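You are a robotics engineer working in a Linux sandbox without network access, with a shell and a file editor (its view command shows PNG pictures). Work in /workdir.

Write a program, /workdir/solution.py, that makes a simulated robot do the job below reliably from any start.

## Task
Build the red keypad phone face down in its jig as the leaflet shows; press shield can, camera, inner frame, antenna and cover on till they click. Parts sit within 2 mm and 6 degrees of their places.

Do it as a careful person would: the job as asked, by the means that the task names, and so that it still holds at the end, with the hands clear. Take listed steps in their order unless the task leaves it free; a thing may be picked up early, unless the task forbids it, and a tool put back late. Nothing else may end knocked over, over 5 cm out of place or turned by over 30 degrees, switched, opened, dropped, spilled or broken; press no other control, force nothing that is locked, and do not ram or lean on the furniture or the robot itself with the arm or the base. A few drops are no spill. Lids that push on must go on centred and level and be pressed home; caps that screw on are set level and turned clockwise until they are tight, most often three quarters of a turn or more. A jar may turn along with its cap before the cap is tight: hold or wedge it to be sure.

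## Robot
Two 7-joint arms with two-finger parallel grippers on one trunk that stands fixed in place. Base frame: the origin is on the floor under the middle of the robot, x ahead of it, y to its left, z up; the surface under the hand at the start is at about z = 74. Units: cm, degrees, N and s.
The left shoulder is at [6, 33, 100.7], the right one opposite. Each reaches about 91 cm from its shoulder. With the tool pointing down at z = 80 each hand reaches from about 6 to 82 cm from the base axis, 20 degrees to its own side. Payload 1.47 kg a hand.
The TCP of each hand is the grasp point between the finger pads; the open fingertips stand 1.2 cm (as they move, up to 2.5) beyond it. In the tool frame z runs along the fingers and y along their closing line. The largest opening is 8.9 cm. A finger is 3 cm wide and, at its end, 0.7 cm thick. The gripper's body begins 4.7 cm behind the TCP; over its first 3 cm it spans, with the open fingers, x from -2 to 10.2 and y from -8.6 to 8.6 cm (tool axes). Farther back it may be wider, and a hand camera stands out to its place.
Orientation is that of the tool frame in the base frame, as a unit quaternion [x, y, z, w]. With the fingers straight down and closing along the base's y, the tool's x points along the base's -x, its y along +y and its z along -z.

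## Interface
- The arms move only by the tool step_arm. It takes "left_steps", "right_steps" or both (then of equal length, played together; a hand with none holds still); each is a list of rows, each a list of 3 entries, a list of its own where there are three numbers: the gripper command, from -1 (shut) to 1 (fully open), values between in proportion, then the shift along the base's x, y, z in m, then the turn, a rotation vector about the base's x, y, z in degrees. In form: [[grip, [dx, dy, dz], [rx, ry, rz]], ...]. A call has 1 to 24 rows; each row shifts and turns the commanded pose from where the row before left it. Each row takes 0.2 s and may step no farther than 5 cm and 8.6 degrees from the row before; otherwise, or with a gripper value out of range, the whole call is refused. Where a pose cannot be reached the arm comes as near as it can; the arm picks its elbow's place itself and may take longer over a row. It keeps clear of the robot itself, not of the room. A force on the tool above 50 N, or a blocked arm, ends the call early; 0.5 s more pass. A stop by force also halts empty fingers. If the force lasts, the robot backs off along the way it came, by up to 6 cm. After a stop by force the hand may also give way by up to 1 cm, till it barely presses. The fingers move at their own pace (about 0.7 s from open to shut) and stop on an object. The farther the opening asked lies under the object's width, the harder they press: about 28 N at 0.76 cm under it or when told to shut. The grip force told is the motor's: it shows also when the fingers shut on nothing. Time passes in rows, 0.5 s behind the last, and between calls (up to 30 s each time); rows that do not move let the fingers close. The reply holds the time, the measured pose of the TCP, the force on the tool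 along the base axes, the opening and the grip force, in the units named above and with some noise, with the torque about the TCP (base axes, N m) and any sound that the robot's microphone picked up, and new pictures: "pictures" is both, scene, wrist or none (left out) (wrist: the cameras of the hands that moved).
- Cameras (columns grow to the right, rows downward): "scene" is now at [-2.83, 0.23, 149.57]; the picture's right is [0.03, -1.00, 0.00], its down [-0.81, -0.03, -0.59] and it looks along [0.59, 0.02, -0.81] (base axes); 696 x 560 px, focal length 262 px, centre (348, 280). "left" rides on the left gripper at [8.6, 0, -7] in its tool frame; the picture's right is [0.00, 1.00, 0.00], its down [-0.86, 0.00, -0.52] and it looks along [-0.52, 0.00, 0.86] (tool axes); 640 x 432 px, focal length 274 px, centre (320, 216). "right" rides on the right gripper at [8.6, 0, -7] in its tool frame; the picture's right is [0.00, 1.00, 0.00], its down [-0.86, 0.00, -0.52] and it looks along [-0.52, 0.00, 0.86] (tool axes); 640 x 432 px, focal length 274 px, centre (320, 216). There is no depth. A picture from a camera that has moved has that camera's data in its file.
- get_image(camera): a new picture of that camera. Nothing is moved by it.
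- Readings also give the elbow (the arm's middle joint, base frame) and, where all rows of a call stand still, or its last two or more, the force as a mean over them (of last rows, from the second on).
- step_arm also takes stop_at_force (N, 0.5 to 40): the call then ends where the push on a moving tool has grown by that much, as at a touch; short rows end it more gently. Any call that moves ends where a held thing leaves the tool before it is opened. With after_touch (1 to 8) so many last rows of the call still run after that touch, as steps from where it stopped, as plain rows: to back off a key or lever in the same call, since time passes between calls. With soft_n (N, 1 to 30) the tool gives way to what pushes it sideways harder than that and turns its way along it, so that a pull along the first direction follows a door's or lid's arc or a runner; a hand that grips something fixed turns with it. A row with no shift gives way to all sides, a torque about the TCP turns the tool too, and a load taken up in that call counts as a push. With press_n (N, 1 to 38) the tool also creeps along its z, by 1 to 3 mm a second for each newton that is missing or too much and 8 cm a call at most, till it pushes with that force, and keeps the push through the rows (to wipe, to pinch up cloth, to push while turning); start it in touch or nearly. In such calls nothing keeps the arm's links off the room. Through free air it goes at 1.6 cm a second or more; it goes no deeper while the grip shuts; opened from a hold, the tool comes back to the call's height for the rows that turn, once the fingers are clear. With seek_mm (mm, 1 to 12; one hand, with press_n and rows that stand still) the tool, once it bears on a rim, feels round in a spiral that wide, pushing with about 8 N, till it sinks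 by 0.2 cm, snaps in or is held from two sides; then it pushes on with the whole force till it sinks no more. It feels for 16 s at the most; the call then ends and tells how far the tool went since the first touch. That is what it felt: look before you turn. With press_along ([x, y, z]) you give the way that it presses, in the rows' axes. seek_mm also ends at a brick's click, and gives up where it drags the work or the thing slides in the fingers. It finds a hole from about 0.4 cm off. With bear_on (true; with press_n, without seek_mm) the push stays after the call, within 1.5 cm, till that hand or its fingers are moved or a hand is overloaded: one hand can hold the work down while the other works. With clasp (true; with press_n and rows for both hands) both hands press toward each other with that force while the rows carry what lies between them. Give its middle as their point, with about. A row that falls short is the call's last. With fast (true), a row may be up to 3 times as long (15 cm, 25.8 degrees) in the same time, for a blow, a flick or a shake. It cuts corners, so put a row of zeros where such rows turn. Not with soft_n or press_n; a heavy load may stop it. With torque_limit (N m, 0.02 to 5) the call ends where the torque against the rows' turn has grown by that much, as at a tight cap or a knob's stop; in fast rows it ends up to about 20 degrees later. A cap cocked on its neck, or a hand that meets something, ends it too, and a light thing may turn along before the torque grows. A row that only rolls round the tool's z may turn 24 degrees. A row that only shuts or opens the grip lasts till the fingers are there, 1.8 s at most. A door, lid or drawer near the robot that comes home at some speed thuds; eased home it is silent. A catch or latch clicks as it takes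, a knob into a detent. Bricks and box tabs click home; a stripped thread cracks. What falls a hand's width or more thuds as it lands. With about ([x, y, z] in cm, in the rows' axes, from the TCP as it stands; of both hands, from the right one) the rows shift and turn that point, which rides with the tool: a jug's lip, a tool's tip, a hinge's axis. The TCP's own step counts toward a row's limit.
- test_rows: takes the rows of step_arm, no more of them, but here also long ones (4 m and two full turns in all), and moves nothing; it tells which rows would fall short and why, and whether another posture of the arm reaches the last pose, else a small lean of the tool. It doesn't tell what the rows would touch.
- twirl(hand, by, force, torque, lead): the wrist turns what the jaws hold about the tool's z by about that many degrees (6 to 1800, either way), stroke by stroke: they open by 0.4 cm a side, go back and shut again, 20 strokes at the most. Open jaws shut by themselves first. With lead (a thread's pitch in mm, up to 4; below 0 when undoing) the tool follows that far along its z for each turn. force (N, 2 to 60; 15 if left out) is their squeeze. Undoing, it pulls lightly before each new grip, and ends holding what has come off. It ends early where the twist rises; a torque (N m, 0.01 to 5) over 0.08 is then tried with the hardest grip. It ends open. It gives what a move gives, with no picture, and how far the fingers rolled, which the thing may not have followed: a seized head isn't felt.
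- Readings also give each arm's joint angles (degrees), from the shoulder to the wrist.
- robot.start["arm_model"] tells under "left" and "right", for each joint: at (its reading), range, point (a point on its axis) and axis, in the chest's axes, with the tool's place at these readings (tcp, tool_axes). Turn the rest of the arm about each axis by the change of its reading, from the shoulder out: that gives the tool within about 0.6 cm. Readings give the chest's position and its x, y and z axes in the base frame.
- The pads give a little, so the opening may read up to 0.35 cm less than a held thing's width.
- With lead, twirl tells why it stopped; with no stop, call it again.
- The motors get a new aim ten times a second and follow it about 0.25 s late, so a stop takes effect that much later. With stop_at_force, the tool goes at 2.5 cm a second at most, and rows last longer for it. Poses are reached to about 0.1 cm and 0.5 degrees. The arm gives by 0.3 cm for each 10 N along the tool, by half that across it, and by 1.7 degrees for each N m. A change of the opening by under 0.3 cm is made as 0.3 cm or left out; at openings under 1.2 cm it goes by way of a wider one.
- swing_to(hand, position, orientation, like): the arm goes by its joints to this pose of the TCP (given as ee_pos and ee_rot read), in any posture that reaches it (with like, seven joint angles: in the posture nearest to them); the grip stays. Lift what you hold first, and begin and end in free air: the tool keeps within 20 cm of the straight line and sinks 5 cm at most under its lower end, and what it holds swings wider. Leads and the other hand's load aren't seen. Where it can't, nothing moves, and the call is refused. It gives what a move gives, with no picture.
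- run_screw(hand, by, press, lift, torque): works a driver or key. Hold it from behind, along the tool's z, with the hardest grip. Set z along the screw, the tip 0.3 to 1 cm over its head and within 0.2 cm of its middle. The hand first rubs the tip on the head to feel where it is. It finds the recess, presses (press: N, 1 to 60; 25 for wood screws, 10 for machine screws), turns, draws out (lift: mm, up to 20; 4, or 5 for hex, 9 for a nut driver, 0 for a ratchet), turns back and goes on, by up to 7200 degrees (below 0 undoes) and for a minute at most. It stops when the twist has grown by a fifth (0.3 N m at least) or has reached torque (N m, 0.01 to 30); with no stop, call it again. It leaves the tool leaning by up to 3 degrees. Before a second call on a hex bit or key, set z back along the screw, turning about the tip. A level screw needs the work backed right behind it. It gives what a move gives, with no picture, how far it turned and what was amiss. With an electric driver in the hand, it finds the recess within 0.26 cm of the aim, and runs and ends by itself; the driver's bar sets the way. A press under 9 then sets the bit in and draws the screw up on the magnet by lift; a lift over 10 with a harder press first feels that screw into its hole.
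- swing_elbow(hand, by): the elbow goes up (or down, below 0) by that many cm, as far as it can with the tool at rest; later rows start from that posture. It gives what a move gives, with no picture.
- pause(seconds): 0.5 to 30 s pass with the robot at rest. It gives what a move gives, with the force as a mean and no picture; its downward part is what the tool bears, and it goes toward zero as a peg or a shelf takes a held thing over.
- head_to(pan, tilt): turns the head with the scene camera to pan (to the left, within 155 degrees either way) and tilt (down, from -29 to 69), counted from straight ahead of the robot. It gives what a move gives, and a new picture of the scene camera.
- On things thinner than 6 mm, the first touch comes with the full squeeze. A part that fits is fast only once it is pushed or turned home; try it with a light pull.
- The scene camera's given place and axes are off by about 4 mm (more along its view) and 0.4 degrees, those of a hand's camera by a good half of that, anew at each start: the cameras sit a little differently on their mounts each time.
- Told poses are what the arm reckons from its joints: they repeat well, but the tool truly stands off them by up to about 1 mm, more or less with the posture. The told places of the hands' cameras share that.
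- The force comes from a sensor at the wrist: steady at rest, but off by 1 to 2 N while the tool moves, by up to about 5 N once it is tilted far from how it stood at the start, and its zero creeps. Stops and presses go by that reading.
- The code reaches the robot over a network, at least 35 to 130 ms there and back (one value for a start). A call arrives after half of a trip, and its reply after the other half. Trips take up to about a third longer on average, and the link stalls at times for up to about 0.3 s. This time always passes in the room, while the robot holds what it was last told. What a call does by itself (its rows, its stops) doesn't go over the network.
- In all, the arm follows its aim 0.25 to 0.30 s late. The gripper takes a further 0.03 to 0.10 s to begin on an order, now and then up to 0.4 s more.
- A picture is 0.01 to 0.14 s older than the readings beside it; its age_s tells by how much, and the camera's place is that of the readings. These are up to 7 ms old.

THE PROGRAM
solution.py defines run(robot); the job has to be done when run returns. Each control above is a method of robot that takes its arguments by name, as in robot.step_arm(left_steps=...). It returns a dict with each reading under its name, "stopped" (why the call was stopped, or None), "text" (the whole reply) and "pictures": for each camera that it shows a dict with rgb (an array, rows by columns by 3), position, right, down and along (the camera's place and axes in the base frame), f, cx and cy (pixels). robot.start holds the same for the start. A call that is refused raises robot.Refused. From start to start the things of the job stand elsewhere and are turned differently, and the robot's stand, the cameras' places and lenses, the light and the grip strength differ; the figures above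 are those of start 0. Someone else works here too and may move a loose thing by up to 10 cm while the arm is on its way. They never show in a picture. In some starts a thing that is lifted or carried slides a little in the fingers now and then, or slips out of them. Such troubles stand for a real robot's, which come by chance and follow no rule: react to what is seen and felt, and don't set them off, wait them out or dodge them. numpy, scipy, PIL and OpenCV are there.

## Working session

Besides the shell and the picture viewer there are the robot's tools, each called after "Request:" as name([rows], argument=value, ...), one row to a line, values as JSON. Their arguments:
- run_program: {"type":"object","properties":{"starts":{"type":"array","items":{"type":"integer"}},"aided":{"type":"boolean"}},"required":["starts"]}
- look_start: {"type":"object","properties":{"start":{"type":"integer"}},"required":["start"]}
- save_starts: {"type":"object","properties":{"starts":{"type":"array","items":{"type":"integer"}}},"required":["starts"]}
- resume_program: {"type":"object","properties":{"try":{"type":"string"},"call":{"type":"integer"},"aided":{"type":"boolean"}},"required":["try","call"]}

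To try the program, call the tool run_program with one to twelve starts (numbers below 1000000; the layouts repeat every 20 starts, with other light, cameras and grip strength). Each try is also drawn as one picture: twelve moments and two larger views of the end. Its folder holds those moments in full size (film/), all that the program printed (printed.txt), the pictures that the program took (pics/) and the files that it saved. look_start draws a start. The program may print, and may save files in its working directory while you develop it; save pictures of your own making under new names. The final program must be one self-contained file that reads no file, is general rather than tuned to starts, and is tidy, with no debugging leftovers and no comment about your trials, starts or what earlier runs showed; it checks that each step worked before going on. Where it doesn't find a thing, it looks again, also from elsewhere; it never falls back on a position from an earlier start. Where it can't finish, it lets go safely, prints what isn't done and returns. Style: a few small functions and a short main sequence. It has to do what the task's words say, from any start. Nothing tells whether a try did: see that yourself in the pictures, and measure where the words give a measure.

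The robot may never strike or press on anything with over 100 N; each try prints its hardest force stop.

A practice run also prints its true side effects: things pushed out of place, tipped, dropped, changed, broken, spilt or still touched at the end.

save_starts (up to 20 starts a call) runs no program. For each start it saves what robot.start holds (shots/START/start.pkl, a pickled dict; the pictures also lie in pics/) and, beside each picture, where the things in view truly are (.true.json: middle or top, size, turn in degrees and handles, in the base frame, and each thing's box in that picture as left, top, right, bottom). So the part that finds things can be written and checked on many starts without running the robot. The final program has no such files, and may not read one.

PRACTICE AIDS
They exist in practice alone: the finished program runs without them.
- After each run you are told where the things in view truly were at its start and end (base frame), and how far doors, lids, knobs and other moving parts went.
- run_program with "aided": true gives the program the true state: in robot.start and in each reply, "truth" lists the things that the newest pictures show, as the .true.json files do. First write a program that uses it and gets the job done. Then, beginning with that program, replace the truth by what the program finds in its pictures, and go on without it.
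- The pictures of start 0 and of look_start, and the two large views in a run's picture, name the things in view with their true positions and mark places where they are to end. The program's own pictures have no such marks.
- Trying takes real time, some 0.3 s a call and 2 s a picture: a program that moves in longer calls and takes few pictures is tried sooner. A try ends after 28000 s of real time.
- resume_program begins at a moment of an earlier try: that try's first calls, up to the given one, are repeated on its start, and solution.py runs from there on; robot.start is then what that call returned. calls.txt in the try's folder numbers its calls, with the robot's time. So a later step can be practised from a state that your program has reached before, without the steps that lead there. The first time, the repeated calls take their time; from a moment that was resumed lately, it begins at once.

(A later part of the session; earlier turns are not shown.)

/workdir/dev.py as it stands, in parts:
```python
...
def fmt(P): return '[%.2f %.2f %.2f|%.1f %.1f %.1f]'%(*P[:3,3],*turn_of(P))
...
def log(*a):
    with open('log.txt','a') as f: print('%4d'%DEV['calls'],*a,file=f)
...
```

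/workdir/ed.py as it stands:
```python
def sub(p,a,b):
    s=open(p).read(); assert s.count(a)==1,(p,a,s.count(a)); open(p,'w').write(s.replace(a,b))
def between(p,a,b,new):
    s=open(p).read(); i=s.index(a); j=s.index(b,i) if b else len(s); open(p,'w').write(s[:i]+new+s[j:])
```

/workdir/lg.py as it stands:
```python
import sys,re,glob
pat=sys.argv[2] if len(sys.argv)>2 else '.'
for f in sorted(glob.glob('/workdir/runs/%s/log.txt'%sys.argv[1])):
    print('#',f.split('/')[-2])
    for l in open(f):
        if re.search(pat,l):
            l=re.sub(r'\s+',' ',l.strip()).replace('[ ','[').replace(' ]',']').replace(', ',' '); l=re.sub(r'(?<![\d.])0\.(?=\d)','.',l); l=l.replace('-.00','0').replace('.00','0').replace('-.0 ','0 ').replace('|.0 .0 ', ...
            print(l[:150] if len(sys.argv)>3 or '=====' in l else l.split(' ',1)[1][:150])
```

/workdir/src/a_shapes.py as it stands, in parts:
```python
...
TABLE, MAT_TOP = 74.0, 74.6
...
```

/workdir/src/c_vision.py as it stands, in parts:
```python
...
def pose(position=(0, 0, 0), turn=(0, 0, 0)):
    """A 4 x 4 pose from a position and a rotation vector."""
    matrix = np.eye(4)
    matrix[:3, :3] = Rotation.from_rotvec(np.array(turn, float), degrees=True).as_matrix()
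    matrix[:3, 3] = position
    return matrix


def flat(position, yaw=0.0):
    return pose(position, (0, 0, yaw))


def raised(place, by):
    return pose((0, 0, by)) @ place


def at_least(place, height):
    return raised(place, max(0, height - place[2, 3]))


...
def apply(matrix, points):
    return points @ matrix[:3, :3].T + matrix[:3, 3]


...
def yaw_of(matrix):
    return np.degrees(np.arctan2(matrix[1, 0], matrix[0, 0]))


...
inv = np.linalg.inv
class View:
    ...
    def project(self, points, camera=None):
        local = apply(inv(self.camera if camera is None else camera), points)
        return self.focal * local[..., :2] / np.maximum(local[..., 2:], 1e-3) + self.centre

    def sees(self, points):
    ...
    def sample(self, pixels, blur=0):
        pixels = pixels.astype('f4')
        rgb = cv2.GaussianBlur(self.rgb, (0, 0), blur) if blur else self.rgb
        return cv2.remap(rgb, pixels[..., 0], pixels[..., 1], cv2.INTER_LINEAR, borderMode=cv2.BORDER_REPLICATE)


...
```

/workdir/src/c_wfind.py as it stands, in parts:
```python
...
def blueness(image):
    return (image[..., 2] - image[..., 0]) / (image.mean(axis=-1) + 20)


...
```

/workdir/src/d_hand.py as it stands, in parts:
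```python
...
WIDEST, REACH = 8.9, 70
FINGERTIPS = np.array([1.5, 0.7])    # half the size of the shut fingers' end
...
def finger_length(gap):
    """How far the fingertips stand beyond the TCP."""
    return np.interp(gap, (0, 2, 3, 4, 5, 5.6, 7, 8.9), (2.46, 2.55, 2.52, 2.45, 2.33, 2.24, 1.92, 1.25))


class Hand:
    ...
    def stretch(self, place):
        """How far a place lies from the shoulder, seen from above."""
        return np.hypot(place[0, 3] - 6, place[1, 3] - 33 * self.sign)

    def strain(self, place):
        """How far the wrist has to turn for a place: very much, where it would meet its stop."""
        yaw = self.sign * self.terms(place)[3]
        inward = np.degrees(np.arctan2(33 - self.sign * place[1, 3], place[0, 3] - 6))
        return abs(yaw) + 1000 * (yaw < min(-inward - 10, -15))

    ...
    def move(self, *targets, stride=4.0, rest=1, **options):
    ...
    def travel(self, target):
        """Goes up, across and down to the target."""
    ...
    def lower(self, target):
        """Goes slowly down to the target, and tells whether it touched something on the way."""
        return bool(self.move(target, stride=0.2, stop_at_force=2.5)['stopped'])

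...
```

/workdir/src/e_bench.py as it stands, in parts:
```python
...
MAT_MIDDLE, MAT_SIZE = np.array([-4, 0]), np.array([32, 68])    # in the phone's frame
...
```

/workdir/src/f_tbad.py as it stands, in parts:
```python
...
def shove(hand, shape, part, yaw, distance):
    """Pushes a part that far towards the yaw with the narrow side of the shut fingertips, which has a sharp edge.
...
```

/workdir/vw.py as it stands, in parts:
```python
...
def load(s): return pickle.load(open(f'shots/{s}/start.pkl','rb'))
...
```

```bash
cd /workdir; python lg.py '043_start17' . 1 | awk 'NR%4==1' | head -8; python lg.py '043_start3' . 1 | grep -v " cal " | head -64 | cut -c1-130
```

```text
# 043_start17
29 cal right [69.08 -6.02 75.32|.1] .82 [.01 -.19 .22|-.6 .1 -.2]
70 cal right [60.39 -6.29 75.34|0 -.5 -.2] .76 [-.02 -.27 .20|-.9 .2 .0]
86 cal left [60.28 -6.37 75.43|.0 -.5 -.4] .66 [-.09 -.21 -.15|-.5 -.5 .0]
110 cal right [60.41 -6.28 75.34|-.1] .78 [-.03 -.16 .21|-.5 .2 -.1]
126 cal left [60.30 -6.33 75.42|-.2] .68 [-.11 -.09 -.12|-.1 -.3 -.1]
154 cal right [60.43 -6.28 75.35|-.2] .77 [.02 -.15 .21|-.5 .0 -.1]
170 cal left [60.30 -6.33 75.41|-.4] .69 [-.13 -.11 -.11|-.1 -.2 .1]
# 043_start3
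47 ===== sim card 105
51 found right [34.44 -14.83 75.43|.4] t0 .93 T[34.5 -15.0 75.3] y0 t0 [75.3 75.4]
63 gap 2.5 2.50
65 DROP 1/12 hand [-2.08 -11.92]
65 TROUBLE dropped
75 found right [34.44 -14.75 75.51|5.4] t0 .94 T[34.5 -14.9 75.3] y5 t0 [75.3 75.4]
88 gap 2.5 2.50
89 lay at [-9.55 -18.99 .05|.2]
94 OK sim card
94 ===== sim card 179
98 found right [34.48 -14.76 75.49|.4] t0 .97 T[34.6 -14.9 75.3] y0 t0 [75.3 75.4]
112 gap 2.5 2.50
114 DROP 7/12 hand [.81 .06]
114 TROUBLE dropped
124 found right [48.92 -1.06 74.73|-4.8] t0 .98 T[49.0 -1.2 74.6] y-5 t0 [74.6 74.7]
124 to edge 28.74
127 SHOVE 0 4.50 True .26
128 shoved [-3.60 -.03 0|.0 .1 -.0]
133 found right [51.77 -1.99 75.69|45.8 66.4 141.8] t58 .11 T[50.7 -1.4 74.6] y47 t0 [74.6 74.7]
133 MOVED [53.42 -1.04 74.73|-4.8] [50.48 -1.14 75.02|50.0]
137 found right [50.66 -1.15 74.75|47.2] t0 .98 T[50.7 -1.4 74.6] y47 t0 [74.6 74.7]
137 to edge 26.72
138 STOPPED stopped in row 20 (right hand): the force on the tool passed its limit at 50 N (the readings are from after the stop);
138 SHORT [-.15 .05 .79|-.2 .6 .0]
141 STOPPED stopped in row 5 (right hand): the force on the tool passed its limit at 50 N (the readings are from after the stop); 
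141 TROUBLE the hand could not get there
151 found right [50.67 -1.18 74.73|47.1] t0 .97 T[50.7 -1.4 74.6] y47 t0 [74.6 74.7]
151 to edge 26.73
152 SHORT [.13 .10 1.03|.3 -.1 .2]
157 SHOVE -179 90 True .27
159 shoved [-.02 .02 .01|-.1 -.1 .1]
166 found left [41.40 -.67 75.59|0 0 -125.2] t0 .07 T[48.8 -2.1 74.6] y21 t180 [74.6 74.7]
166 MOVED [41.67 -1.21 74.73|47.1] [48.36 -1.97 75.02|20.0]
172 found right [48.68 -1.88 74.72|21.3] t0 .91 T[48.8 -2.1 74.6] y21 t180 [74.6 74.7]
172 to edge 27.92
175 SHOVE 0 4.50 True .29
176 shoved [-4.27 -.03 -.01|.0]
181 found right [53.18 -1.86 74.32|21.3] t0 0 T[49.0 -2.0 74.6] y19 t180 [74.6 74.7]
181 MOVED [53.18 -1.86 74.72|21.3] [48.82 -1.92 75.02|20.0]
185 found right [48.91 -1.81 74.76|19.1] t0 .92 T[49.0 -2.0 74.6] y19 t180 [74.6 74.7]
185 to edge 27.98
188 SHOVE 0 4.50 True .22
190 shoved [-.17 -.02 .09|.0 .1 -.0]
195 found right [54.90 -1.01 74.75|.3] t0 .06 T[49.2 -2.0 74.6] y18 t180 [74.6 74.7]
195 MOVED [53.41 -1.80 74.76|19.1] [48.97 -1.71 75.02|20.0]
199 found right [49.07 -1.77 74.75|18.3] t0 .93 T[49.2 -2.0 74.6] y18 t180 [74.6 74.7]
199 to edge 28.02
202 SHOVE 0 40 True .23
203 shoved [-.05 .08 .11|.0 .1 -.0]
208 found right [53.07 -1.76 74.35|18.3] t0 0 T[49.3 -2.0 74.6] y18 t180 [74.6 74.7]
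208 MOVED [53.07 -1.76 74.75|18.3] [49.19 -1.95 75.02|20.0]
212 found right [49.24 -1.77 74.69|18.0] t0 .93 T[49.3 -2.0 74.6] y18 t180 [74.6 74.7]
212 to edge 28.02
215 SHOVE 0 40 True .30
216 shoved [-.04 .02 .08|.0 .1 -.0]
221 found right [53.24 -1.76 74.29|18.0] t0 0 T[49.4 -2.0 74.6] y18 t180 [74.6 74.7]
221 MOVED [53.24 -1.76 74.69|18.0] [49.24 -1.84 75.02|20.0]
225 found right [49.30 -1.78 74.73|17.9] t0 .92 T[49.4 -2.0 74.6] y18 t180 [74.6 74.7]
225 to edge 28.02
228 SHOVE 0 40 True .24
229 shoved [-2.96 -.10 .02|0 .0 -.0]
234 found right [55.10 -.97 74.56|.6] t0 .06 T[59.2 -1.5 74.0] y107 t180 [74.0 74.1]
234 MOVED [53.30 -1.76 74.73|17.9] [58.28 -1.86 75.02|110.0]
```

```bash
cd /workdir && python - <<'E'
import pickle,glob,numpy as np
for f in sorted(glob.glob('/workdir/runs/032*/drop_sim*.pkl')):
    d=pickle.load(open(f,'rb')); t=d['truth']; print(np.round(np.array(t['centre'][:2])-d['phone'][:2,3],1),(t['yaw']+270)%360-180,t['tilt'],t['foot_top_z'])
E
for f in runs/029*/log.txt runs/036*/log.txt runs/04*/log.txt; do grep " cal " $f | awk '{print $3, $(NF-5)}' | awk 'NR==4||NR==8{printf "%s %s ",$1,$2}'; echo -n "| "; done; echo; grep -h " cal " runs/029_start61/log.txt | head -2
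```

```text
[ -3.3 -13. ] 118.0 180 [74.6, 74.7]
[ 0.  -9.9] 0.0 0 [74.6, 74.7]
[ -9.5 -19.1] -4.0 0 [75.3, 75.4]
[ -6.7 -16.4] 0.0 0 [74.6, 74.7]
[3.6 2.1] -1.0 17 [75.4, 76.2]
[ 5.5 -4.6] -1.0 17 [74.6, 75.4]
[ 2.6 -7.3] 1.0 0 [74.9, 75.0]
[ 4.9 -5.2] -6.0 0 [74.6, 74.7]
right 0.86 left 0.88 | right 0.86 left 0.87 | right 0.84 left 0.80 | right 0.86 left 0.85 | right 0.89 left 0.87 | right 0.86 left 0.84 | right 0.88 left 0.87 | right 0.83 left 0.87 | right 0.83 left 0.86 | right 0.86 left 0.81 | right 0.87 left 0.81 | right 0.79 left 0.87 | right 0.85 left 0.87 | right 0.88 left 0.87 | right 0.78 left 0.84 | right 0.85 left 0.85 | right 0.83 left 0.87 | right 0.84 left 0.87 | right 0.82 | right 0.79 left 0.85 | right 0.82 left 0.86 | | | right 0.82 right 0.76 | left 0.85 right 0.76 | 
  29 cal right [54.05 -0.93 75.40|0.0 0.0 0.0] 0.86 [0.12 0.22 0.28|-0.2 -0.1 0.2]
  29 cal right [54.05 -0.93 75.40|0.0 0.0 0.0] 0.86 [0.13 0.22 0.28|-0.2 -0.1 0.2]
```

```bash
cd /workdir && python - <<'E'
from ed import *
p='src/c_wfind.py'
between(p,'def clutter','def layers_of','''def is_taken(views, points):
    """Which of these points on the mat are seen to be something else than bare mat."""
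    seen = np.array([view.sees(points) for view in views])
    blue = [blueness(view.sample(view.project(points))) > np.percentile(blueness(view.rgb[::8, ::8]), 85) / 2
            for view in views]
    return seen.any(axis=0) & ~(seen & blue).any(axis=0)


def grid_on_mat(place, half):
    """Points 0.25 cm apart that fill a rectangle with this middle and half size."""
    steps = [np.linspace(-h, h, int(8 * h) + 1) for h in half]
    return apply(flat((*place[:2, 3], MAT_TOP), yaw_of(place)), np.stack(np.meshgrid(*steps, [0]), axis=-1)[:, :, 0])


def clutter(views, place, half):
    return is_taken(views, grid_on_mat(place, half)).mean()


''')
p='src/f_tbad.py'
between(p,'def shove','def rough_grasps','''def shove(hand, shape, part, path):
    """Pushes a part along a path of poses that point ahead. Returns where the part should be then.
    It uses the narrow side of the shut fingertips, whose edge is sharp enough for a card."""
    edge = apply(inv(path[0]) @ part, shape.points[shape.index == 0])
    rear = min(edge[np.abs(edge[:, 1]) < FINGERTIPS[1] + 0.2], key=lambda point: point[0])
    behind = min((flat((rear[0] - FINGERTIPS[0] - 0.5, 0, rear[2] + finger_length(0) - 0.4), flip) for flip in (0, 180)),
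                 key=lambda behind: hand.strain(path[0] @ behind) + hand.strain(path[-1] @ behind))
    hand.opening = 0
    hand.travel(raised(path[0] @ behind, 3.6))
    touched, push = hand.lower(path[0] @ behind), {'stop_at_force': 4}
    height = (hand.place - path[0] @ behind)[2, 3]
    log('SHOVE', fmt(inv(hand.phone) @ path[0]), fmt(inv(path[0]) @ path[-1]), touched, '%.2f' % height)  #dev
    if touched and shape.is_thin:
        hand.move(hand.place, rest=3, press_n=3)
        push = {'stop_at_force': 8, 'press_n': 3}
    elif touched:
        hand.move(raised(hand.place, 0.1))
    if height < 0.5:
        hand.move(*(at_least(place @ pose((0.4, 0, 0)) @ behind, hand.place[2, 3]) for place in path), stride=0.2, **push)
    log('   shoved', fmt(inv(path[-1] @ pose((0.4, 0, 0)) @ behind) @ hand.place))  #dev
    moved = hand.place @ inv(behind) @ pose((-0.4, 0, 0)) @ inv(path[0]) @ part
    hand.move(raised(hand.place, 1.5), stride=0.7)
    return moved


def way_out(shape, part, views):
    """A short path that frees a part: downhill, towards bare mat, and with room for the fingers behind it."""
    def hindrance(way):
        long, wide = np.abs(apply(inv(way) @ part, shape.points)[:, :2]).max(axis=0)
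        ahead = clutter(views, way @ pose((long + 1.5, 0, 0)), (1.5, wide))
        return ahead + clutter(views, way @ pose((-long - 2, 0, 0)), FINGERTIPS) - 6 * way[:3, 0] @ part[:3, 2]

    way = min((flat(part[:3, 3], yaw_of(part) + turn) for turn in range(0, 360, 45)), key=hindrance)
    return [way, way @ pose((2.5, 0, 0))]


def arc(at, heading, length, turn):
    """Places and headings along an arc, as complex numbers."""
    count = 1 + int(abs(length) / 0.38)
    headings = heading * np.exp(1j * np.radians(turn) * np.arange(count + 1) / count)
    return np.array([at + (np.cumsum(headings) - heading) * length / count, headings])


def routes(at, heading):
    """Ways for a card to the mat's edges: some way sideways, then lengthwise and turning square to the edge.
    Places are counted from the mat's middle."""
    for side, length, bend in product((1, -1), range(20), (0, -7, 7)):
        sideways = arc(at, side * heading, length, bend * length)
        for end, way in product((1j, -1j), (0, -90)):
            turn = -np.angle(sideways[1, -1], deg=True) % 90 + way
            bent = arc(sideways[0, -1], sideways[1, -1] * end, abs(turn) / 9, turn)
            place, ahead = bent[:, -1]
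            to_edge = np.abs((ahead.real, ahead.imag)) @ MAT_SIZE / 2 - (place / ahead).real
            if to_edge > 0.5 or not length:
                yield sideways[:, :length * 99], np.c_[bent, arc(place, ahead, to_edge - 0.3, 0)]


def next_push(bench, card):
    """The first stretch of the clearest route for the card."""
    hand, middle = bench.active, flat(apply(bench.active.phone, np.r_[MAT_MIDDLE, 0]), yaw_of(bench.active.phone))
    points = grid_on_mat(middle, MAT_SIZE / 2)
    taken = is_taken(bench.views + bench.first_views, points) | (hand.stretch(points.T[None][0].transpose(0, 2, 1)) > REACH)
    return None


''')
E
```

```text
(no output)
```

```bash
cd /workdir && wc -l src/*.py && cat src/f_tbad.py
```

```text
   89 src/a_shapes.py
   53 src/b_models.py
  180 src/c_vision.py
  146 src/c_wfind.py
  177 src/d_hand.py
  146 src/e_bench.py
   95 src/f_steps.py
  170 src/f_tbad.py
  102 src/f_tput.py
   78 src/g_main.py
 1236 total


# ---------------------------------------------------------------- parts that lie badly

SOCKET = (4.1, 0.45, 0.3)    # where the jaws can take the main board's camera socket


def way_off_mat(phone, place):
    """How far a place lies beyond the mat's nearest edge, and the yaw that points out over that edge."""
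    at = (inv(phone) @ place)[:2, 3] - MAT_MIDDLE
    axis = np.argmax(np.abs(at) - MAT_SIZE / 2)
    return abs(at[axis]) - MAT_SIZE[axis] / 2, yaw_of(phone) + 90 * axis + 180 * (at[axis] < 0)


def is_over_jig(phone, place):
    return (np.abs(inv(phone) @ place)[:2, 3] < (7.5, JIG_WIDTH / 2)).all()


def free_spot(bench, shape, part):
    """A place on the mat in front of the jig with room for the part and the fingers."""
    phone = bench.active.phone
    views = [view.behind([(shape, part)]) for view in bench.stereo(flat(phone[:3, 3] + (-14, 0, 10)))]
    spots = [flat((*(phone @ pose((x, y, 0)))[:2, 3], MAT_TOP - shape.low[2]))
             for x in (-13.8, -11, -17) for y in (0, -3, 3, -6, 6)]
    return min(spots, key=lambda spot: round(10 * clutter(views, spot, shape.size / 2 + 0.1)
                                             + clutter(views, spot, shape.size / 2 + 1.8), 2))


def lay_down(hand, held, spot, turn):
    """Carries the part to the spot with the hand turned so, and sets it down."""
    target = pose(spot[:3, 3] - apply(turn, held[:3, 3])) @ turn
    log('   lay at', fmt(inv(hand.phone) @ spot))  #dev
    hand.travel(raised(target, 5))
    hand.move(raised(target, 2.5))
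    hand.let_go(slack=1.0)
    return spot


def stand_up(bench, camera, on_mat):
    """Takes the camera with a corner of the fingers and sets it down at a free spot, which it returns.
    One that lies on the mat is tipped back onto its base on the way."""
    hand, middle = bench.active, flat(apply(camera, np.array([0, 0, -0.15])))
    spot = free_spot(bench, SHAPES['camera'], camera)
    yaw = np.degrees(np.arctan2(camera[1, 2], camera[0, 2])) if on_mat else way_off_mat(hand.phone, camera)[1]
    grasp = middle @ flat((0, 0, finger_length(1.2) - 0.3), yaw + 180) @ pose((-0.8, 0, 0))
    tip_it = on_mat and (inv(hand.phone) @ camera)[0, 3] < 5
    if not tip_it:
        grasp = min(grasp, grasp @ flat((0, 0, 0), 180), key=hand.strain)
    hand.opening = 2.6
    hand.travel(raised(grasp, 2))
    if hand.lower(grasp):
        hand.move(raised(hand.place, 0.08))
    log('   camera reach', fmt(inv(grasp) @ hand.place))  #dev
    held = inv(hand.place) @ middle
    hand.lift(0.85, slack=0.85)
    turn = flat((0, 0, 0), 90 * hand.sign) @ pose(turn=(0, 62, 0)) if tip_it else np.eye(4)
    log('   tipped', tip_it)  #dev
    return lay_down(hand, held, spot, turn)


def shove(hand, shape, part, path):
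    """Pushes a part along a path of poses that point ahead. Returns where the part should be then.
    It uses the narrow side of the shut fingertips, whose edge is sharp enough for a card."""
    edge = apply(inv(path[0]) @ part, shape.points[shape.index == 0])
    rear = min(edge[np.abs(edge[:, 1]) < FINGERTIPS[1] + 0.2], key=lambda point: point[0])
    behind = min((flat((rear[0] - FINGERTIPS[0] - 0.5, 0, rear[2] + finger_length(0) - 0.4), flip) for flip in (0, 180)),
                 key=lambda behind: hand.strain(path[0] @ behind) + hand.strain(path[-1] @ behind))
    hand.opening = 0
    hand.travel(raised(path[0] @ behind, 3.6))
    touched, push = hand.lower(path[0] @ behind), {'stop_at_force': 4}
    height = (hand.place - path[0] @ behind)[2, 3]
    log('SHOVE', fmt(inv(hand.phone) @ path[0]), fmt(inv(path[0]) @ path[-1]), touched, '%.2f' % height)  #dev
    if touched and shape.is_thin:
        hand.move(hand.place, rest=3, press_n=3)
        push = {'stop_at_force': 8, 'press_n': 3}
    elif touched:
        hand.move(raised(hand.place, 0.1))
    if height < 0.5:
        hand.move(*(at_least(place @ pose((0.4, 0, 0)) @ behind, hand.place[2, 3]) for place in path), stride=0.2, **push)
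    log('   shoved', fmt(inv(path[-1] @ pose((0.4, 0, 0)) @ behind) @ hand.place))  #dev
    moved = hand.place @ inv(behind) @ pose((-0.4, 0, 0)) @ inv(path[0]) @ part
    hand.move(raised(hand.place, 1.5), stride=0.7)
    return moved


def way_out(shape, part, views):
    """A short path that frees a part: downhill, towards bare mat, and with room for the fingers behind it."""
    def hindrance(way):
        long, wide = np.abs(apply(inv(way) @ part, shape.points)[:, :2]).max(axis=0)
        ahead = clutter(views, way @ pose((long + 1.5, 0, 0)), (1.5, wide))
        return ahead + clutter(views, way @ pose((-long - 2, 0, 0)), FINGERTIPS) - 6 * way[:3, 0] @ part[:3, 2]

    way = min((flat(part[:3, 3], yaw_of(part) + turn) for turn in range(0, 360, 45)), key=hindrance)
    return [way, way @ pose((2.5, 0, 0))]


def arc(at, heading, length, turn):
    """Places and headings along an arc, as complex numbers."""
    count = 1 + int(abs(length) / 0.38)
    headings = heading * np.exp(1j * np.radians(turn) * np.arange(count + 1) / count)
    return np.array([at + (np.cumsum(headings) - heading) * length / count, headings])


def routes(at, heading):
    """Ways for a card to the mat's edges: some way sideways, then lengthwise and turning square to the edge.
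    Places are counted from the mat's middle."""
    for side, length, bend in product((1, -1), range(20), (0, -7, 7)):
        sideways = arc(at, side * heading, length, bend * length)
        for end, way in product((1j, -1j), (0, -90)):
            turn = -np.angle(sideways[1, -1], deg=True) % 90 + way
            bent = arc(sideways[0, -1], sideways[1, -1] * end, abs(turn) / 9, turn)
            place, ahead = bent[:, -1]
            to_edge = np.abs((ahead.real, ahead.imag)) @ MAT_SIZE / 2 - (place / ahead).real
            if to_edge > 0.5 or not length:
                yield sideways[:, :length * 99], np.c_[bent, arc(place, ahead, to_edge - 0.3, 0)]


def next_push(bench, card):
    """The first stretch of the clearest route for the card."""
    hand, middle = bench.active, flat(apply(bench.active.phone, np.r_[MAT_MIDDLE, 0]), yaw_of(bench.active.phone))
    points = grid_on_mat(middle, MAT_SIZE / 2)
    taken = is_taken(bench.views + bench.first_views, points) | (hand.stretch(points.T[None][0].transpose(0, 2, 1)) > REACH)
    return None


def rough_grasps(shape, part, views):
    """Ways to take a part that lies anyhow: the middle between the edges that the jaws meet, and the width there.
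    Those with bare mat under the fingers and with both edges at one height come first."""
    ways = []
    for turn in range(0, 180, 90 if shape.symmetry else 30):
        long, wide = shape.size[::-1] if turn == 90 else shape.size
        turned = part @ flat((0, 0, 0), turn)
        across = turned[:3, 1]
        yaw, roll = np.degrees((np.arctan2(-across[0], across[1]), np.arcsin(across[2])))
        for shift in np.linspace(-1, 1, 5):
            height = apply(turned, np.array([shift * long / 2, 0, 0]))[2]
            middle = apply(turned, np.array([shift * max(long / 2, 1.2), 0, 0]))
            place = flat((*middle[:2], height), yaw) @ pose(turn=(roll, 0, 0))
            crowd = max(clutter(views, place @ pose((0, y * (wide / 2 + 0.8), 0)), (1.7, 0.5)) for y in (-1, 1))
            if wide < WIDEST - 0.7 and abs(roll) < 28:
                ways.append((crowd - 0.1 * min(height - MAT_TOP, 0.6) + abs(roll) / 50 + 0.06 * abs(shift), place, wide))
    return [way[1:] for way in sorted(ways, key=lambda way: way[0])]


def rescue(bench, step, part, home):
    """Takes a dropped part wherever the fingers can reach down beside it, and sets it down at a spot that it returns.
    Where they cannot, it is pushed on a little. Main board and SIM card are too thin to be pinched off the mat,
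    so they go back on their stands at home."""
    shape, views = SHAPES[step.name], bench.views
    ways = rough_grasps(shape, part, views)[:5]
    if step.name == 'main board':
        ways = [(part @ flat(SOCKET, 90), 1.45)]
    if step.name == 'sim card' and part[2, 3] < MAT_TOP + 0.25:
        part, beside = slide_out(bench, step, part)
        ways = [(beside, shape.size[0])]
    hand, spot = bench.active, home if shape.is_thin else free_spot(bench, shape, part)
    for place, width in ways:
        grasp = min((place @ flat((0, 0, finger_length(width)), flip) for flip in (0, 180)), key=hand.strain)
        hand.opening = width + 0.7
        hand.travel(raised(grasp, 2.5))
        hand.move(grasp @ pose((0, 0, 1.2)), grasp @ pose((0, 0, 0.8)))
        hand.lower(grasp @ pose((0, 0, -0.5)))
        log('  reach', fmt(inv(part) @ place), '%.2f' % (inv(grasp) @ hand.place)[2, 3])  #dev
        if (inv(grasp) @ hand.place)[2, 3] < -LEAST_DEPTH:
            held = inv(hand.place) @ part
            hand.lift(width)
            turns = [flat((0, 0, 0), yaw_of(spot) - yaw_of(held) + flip) for flip in (0, 180)]
            return lay_down(hand, held, spot, min(turns, key=lambda turn: hand.strain(pose(spot[:3, 3]) @ turn)))
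    shove(hand, shape, part, way_out(shape, part, views), 2.5)
    raise Trouble('the fingers could not reach it')
```

```bash
cd /workdir && cat src/e_bench.py src/g_main.py && cat build.py
```

```text
# ---------------------------------------------------------------- the leaflet

# A part's top goes to seat in the frame of its base. The jaws take it turned by turn, off its middle by offset,
# and with their tips depth under its top.
Step = namedtuple('Step', 'name base seat turn offset depth clicks')
STEPS = [Step('keymat', 'shell', (-2.9, 0, 0.27), 0, (0, 0), 0.45, False),
         Step('screen', 'shell', (2.1, 0, 0.32), 90, (0, 0), 0.45, False),
         Step('earpiece', 'shell', (5.22, 0, 0.39), 0, (0, 0), 0.42, False),
         Step('main board', 'shell', (0, 0, 0.52), 0, (0, 0), 0.48, False),
         Step('shield can', 'main board', (-3.8, 0, 0.3), 0, (0, 0), 0.42, True),
         Step('camera', 'main board', (4.1, 0, 0.59), 0, (0, 0), 0.44, True),
         Step('sim card', 'main board', (0.8, 0, 0.07), 0, (0, 0), 0.45, False),
         Step('motor', 'main board', (3.9, -1.7, 0.61), 90, (0, -0.6), 0.45, False),
         Step('inner frame', 'main board', (0, 0, 0.49), 0, (0, 0), 0.42, True),
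         Step('antenna', 'inner frame', (5.36, -0.36, 0.46), 0, (0, 0), 0.45, True),
         Step('loudspeaker', 'inner frame', (-4.4, 0.4, 0.45), 0, (0, 0), 0.42, False),
         Step('battery', 'inner frame', (-0.02, 0, 0.52), 0, (0, 0), 0.42, False),
         Step('cover', 'inner frame', (0, 0, 0.69), 0, (0, 0), 0.8, True)]


# ---------------------------------------------------------------- the work place

MAT_MIDDLE, MAT_SIZE = np.array([-4, 0]), np.array([32, 68])    # in the phone's frame
JIG_WIDTH = 7.8
SURVEYS = ([(-10, 19), (5, 19), (-10, -19), (5, -19)],
           [(-14, 5), (-3, 31), (9, 10), (-14, -5), (-3, -31), (9, -10)])


class Bench:
    """The two hands, the mat, where the parts lay at first, and where those in the phone now sit."""

    def __init__(self, robot):
        self.robot, self.hands, self.active = robot, (Hand(robot, 'left'), Hand(robot, 'right')), None
        self.seats, self.way_back = {'shell': np.eye(4)}, None

    def take_stock(self):
        for hand in self.hands:
            hand.park()
        self.mat, self.first_places = look_for_mat(self.robot), {}
        self.views = self.first_views = self.survey(SURVEYS[0])
        for name in sorted(SHAPES, key=lambda name: name == 'camera'):
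            for place in self.candidates(name, self.first_views)[:1]:
                self.first_places[name] = place

    def use(self, hand):
        """Gets the other hand out of the way."""
        if self.active not in (None, hand):
            self.active.park()
        self.active = hand
        return hand

    def hand_for(self, *places):
        return self.use(min(self.hands, key=lambda hand: max(hand.stretch(place) for place in places)))

    def seat_of(self, step):
        return self.active.phone @ self.seats[step.base] @ flat(step.seat)

    def survey(self, spots):
        views = []
        for x, y in spots:
            hand = self.use(self.hands[y < 0])
            hand.opening = WIDEST
            hand.travel(flat((min(self.mat[0] + x, 62), self.mat[1] + y, TABLE + 19)))
            views.append(hand.look())
        return views

    def candidates(self, name, views):
        """Where the views may show the part. The black stands of other parts look much like the camera."""
        def is_stand(place):
            return any((np.abs(inv(other) @ place)[:2, 3] < SHAPES[other_name].size / 2 + 0.3).all()
                       for other_name, other in self.first_places.items() if other_name != name)

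        return [place for place in sightings(SHAPES[name], views, TABLE + 1.0 - SHAPES[name].low[2])
                if name != 'camera' or not is_stand(place)]

    def search(self, name):
        """Places to look at for a part: from new views, then from elsewhere."""
        for spots in SURVEYS:
            yield from self.candidates(name, self.survey(spots))[:2]

    def stereo(self, above):
        self.views = self.active.stereo(above, farthest=self.mat[0] + 14)
        return self.views


def look_for_mat(robot):
    for pan, tilt in ((0, 50), (0, 38), (25, 50), (-25, 50)):
        middle = find_mat(View(robot.head_to(pan=pan, tilt=tilt)['pictures']['scene']))
        if middle is not None:
            return middle
    raise Trouble('the mat was not found')


def calibrate(bench, hand, shell):
    """Measures the empty shell with this hand, and with it how the camera sits on the hand."""
    shape, play, views = SHAPES['shell'], (0.2, 0.2, 0.2, 0.3, 0.3, 0.3), []
    bench.use(hand)
    for x, y, yaw in ((0, 4, 0), (0, -4, 0), (4, 0, 0), (3, 3, 90), (-3, 3, 90)):
        hand.travel(flat(shell[:3, 3] + (x, y * hand.sign, 5.5), yaw * hand.sign))
        views.append(hand.look())
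    shell = fit(shape, shell, views, (0.5, 0.5, 0.3, 0, 0, 3), play, span=16)[0]
    hand.opening = 4.6
    hand.travel(raised(shell, 4.2))
    shell[2, 3] = hand.feel(2.5) - shape.high[2]
    hand.move(raised(hand.place, 2))
    for span in (14, 6, 3, 0):
        shell, share, change = fit(shape, shell, views, (0.5, 0.5, 0, 0, 0, 3), play, span)
        hand.mount = hand.mount @ change
        for view in views:
            view.camera = view.told @ hand.mount
        log('cal', hand.side, fmt(shell), '%.2f' % share, fmt(hand.mount))  #dev
    hand.phone, hand.opening = shell, WIDEST
    return share > 0.7


def slide_board(bench, shell, by):
    """Takes the jig by its near end and slides the whole job board along x. Returns where the shell is then."""
    hand, near_end = bench.hand_for(shell), shell @ pose((-5.5, 0, 0))
    grasp = flat((*near_end[:2, 3], MAT_TOP + 0.15 + finger_length(JIG_WIDTH)), yaw_of(shell))
    hand.opening = WIDEST
    hand.travel(raised(grasp, 2))
    hand.lower(grasp)
    hand.squeeze(JIG_WIDTH)
    hand.move(pose((by, 0, 0)) @ grasp, stride=0.4, stop_at_force=25)
    shell = hand.place @ inv(grasp) @ shell
    hand.let_go(slack=1.1)
    return shell


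def find_phone(bench):
    """Measures the shell with both hands. If the farther one cannot reach it, the job board is first drawn near."""
    bench.take_stock()
    for shell in chain(bench.candidates('shell', bench.first_views)[:2], bench.search('shell')):
        near, far = sorted(bench.hands, key=lambda hand: hand.stretch(shell))
        if not calibrate(bench, near, shell):
            continue
        too_far = far.stretch(near.phone) - 65
        if too_far > 3:
            bench.way_back = slide_board(bench, near.phone, -too_far), too_far
            bench.take_stock()
            calibrate(bench, near, bench.way_back[0])
        if calibrate(bench, far, near.phone):
            return
    raise Trouble('the shell was not found')


def seat(bench, step):
    """Strokes the part until it looks and feels seated, and presses it on if it has to click."""
    hand, before, in_vain = bench.active, None, 0
    for strokes in range(10):
        off = inspect(bench, step)
        height = touch_top(bench, step, off)
        log('FEEL %.2f' % height)  #dev
        if height < -0.15:
            raise Trouble('it was not felt in its place')
        play = (0.18 if step.clicks else 0.06) + min(0.01 * strokes, 0.02)
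        done = height < play and apart(off, np.eye(4)) < 0.25
        if done and step.clicks:
            done = press_home(hand) or (strokes > 0 and height < 0.05)
            height = hand.tip_height() - SHAPES[step.name].crest - bench.seat_of(step)[2, 3]
            log('after %.2f' % height)  #dev
        if not done:
            in_vain = in_vain + 1 if before is not None and apart(off, before) < 0.12 else 0
            stroke(bench, step, off, in_vain)
        hand.move(raised(hand.place, 1.5), stride=0.7)
        if done:
            hand.phone = raised(hand.phone, np.clip(height / 2, -0.015, 0.015))
            return
        before = off
    raise Trouble('it did not go into its seat')


def lies_at_seat(bench, step, part):
    off = inv(bench.seat_of(step)) @ grasp_for(bench, step, part)[0]
    return np.linalg.norm(off[:2, 3]) < 0.4 and abs(yaw_of(off)) < 8


def install(bench, step):
    """Fetches a part and seats it. After a mishap it looks for the part again, first under the hand."""
    views, home = bench.first_views, None
    for attempt in range(9):
        try:
            part = find(bench, step, bench.candidates(step.name, views))
            home = part if home is None else home
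            if attempt > 1 or not lies_at_seat(bench, step, part):
                if tilt_of(part) > 6 or apart(part, home) > 1 or attempt % 3 == 2:
                    part = find(bench, step, [rescue(bench, step, part, home)])
                put(bench.active, step, aim(bench, step, pick(bench, step, part)))
            seat(bench, step)
            bench.seats[step.name] = bench.seats[step.base] @ flat(step.seat)
            return
        except Trouble as trouble:
            print(f'{step.name}: {trouble}')
            log('TROUBLE', trouble)  #dev
            bench.active.let_go()
            views = bench.stereo(flat((*bench.active.place[:2, 3], TABLE + 12)))
    raise Trouble('it could not be put in')


def leave(bench):
    """Lets go, slides the job board back if it was drawn near, and takes the hands away."""
    for hand in bench.hands:
        hand.let_go()
    if bench.way_back:
        slide_board(bench, *bench.way_back)
    for hand in bench.hands:
        hand.park()


def run(robot):
    robot = Spy(robot)  #dev
    bench, to_do = Bench(robot), list(STEPS)
    try:
        find_phone(bench)
        while to_do:
            log('=====', to_do[0].name, round(time.time() - DEV['t0']))  #dev
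            install(bench, to_do[0])
            to_do.pop(0)
        print('The phone is built.')
    except (Trouble, robot.Refused) as trouble:
        print(f'Stopped at the {to_do[0].name}: {trouble}. Not put in:', ', '.join(step.name for step in to_do))
    leave(bench)
import sys,glob,re
src=''.join(open(f).read() for f in sorted(glob.glob('/workdir/src/[a-%s]_*.py'%(sys.argv[1]))))
if len(sys.argv)>2:
    d=open('/workdir/dv.py').read(); src+='\n'+d[d.index('def overlay'):d.index('def grid')]
    for f in sys.argv[2:]: src+=open(f).read()
else:
    src=''.join(l for l in src.splitlines(True) if not l.rstrip().endswith('#dev')).replace(' @ ERR(step)','')
open('/workdir/solution.py','w').write(src)
```

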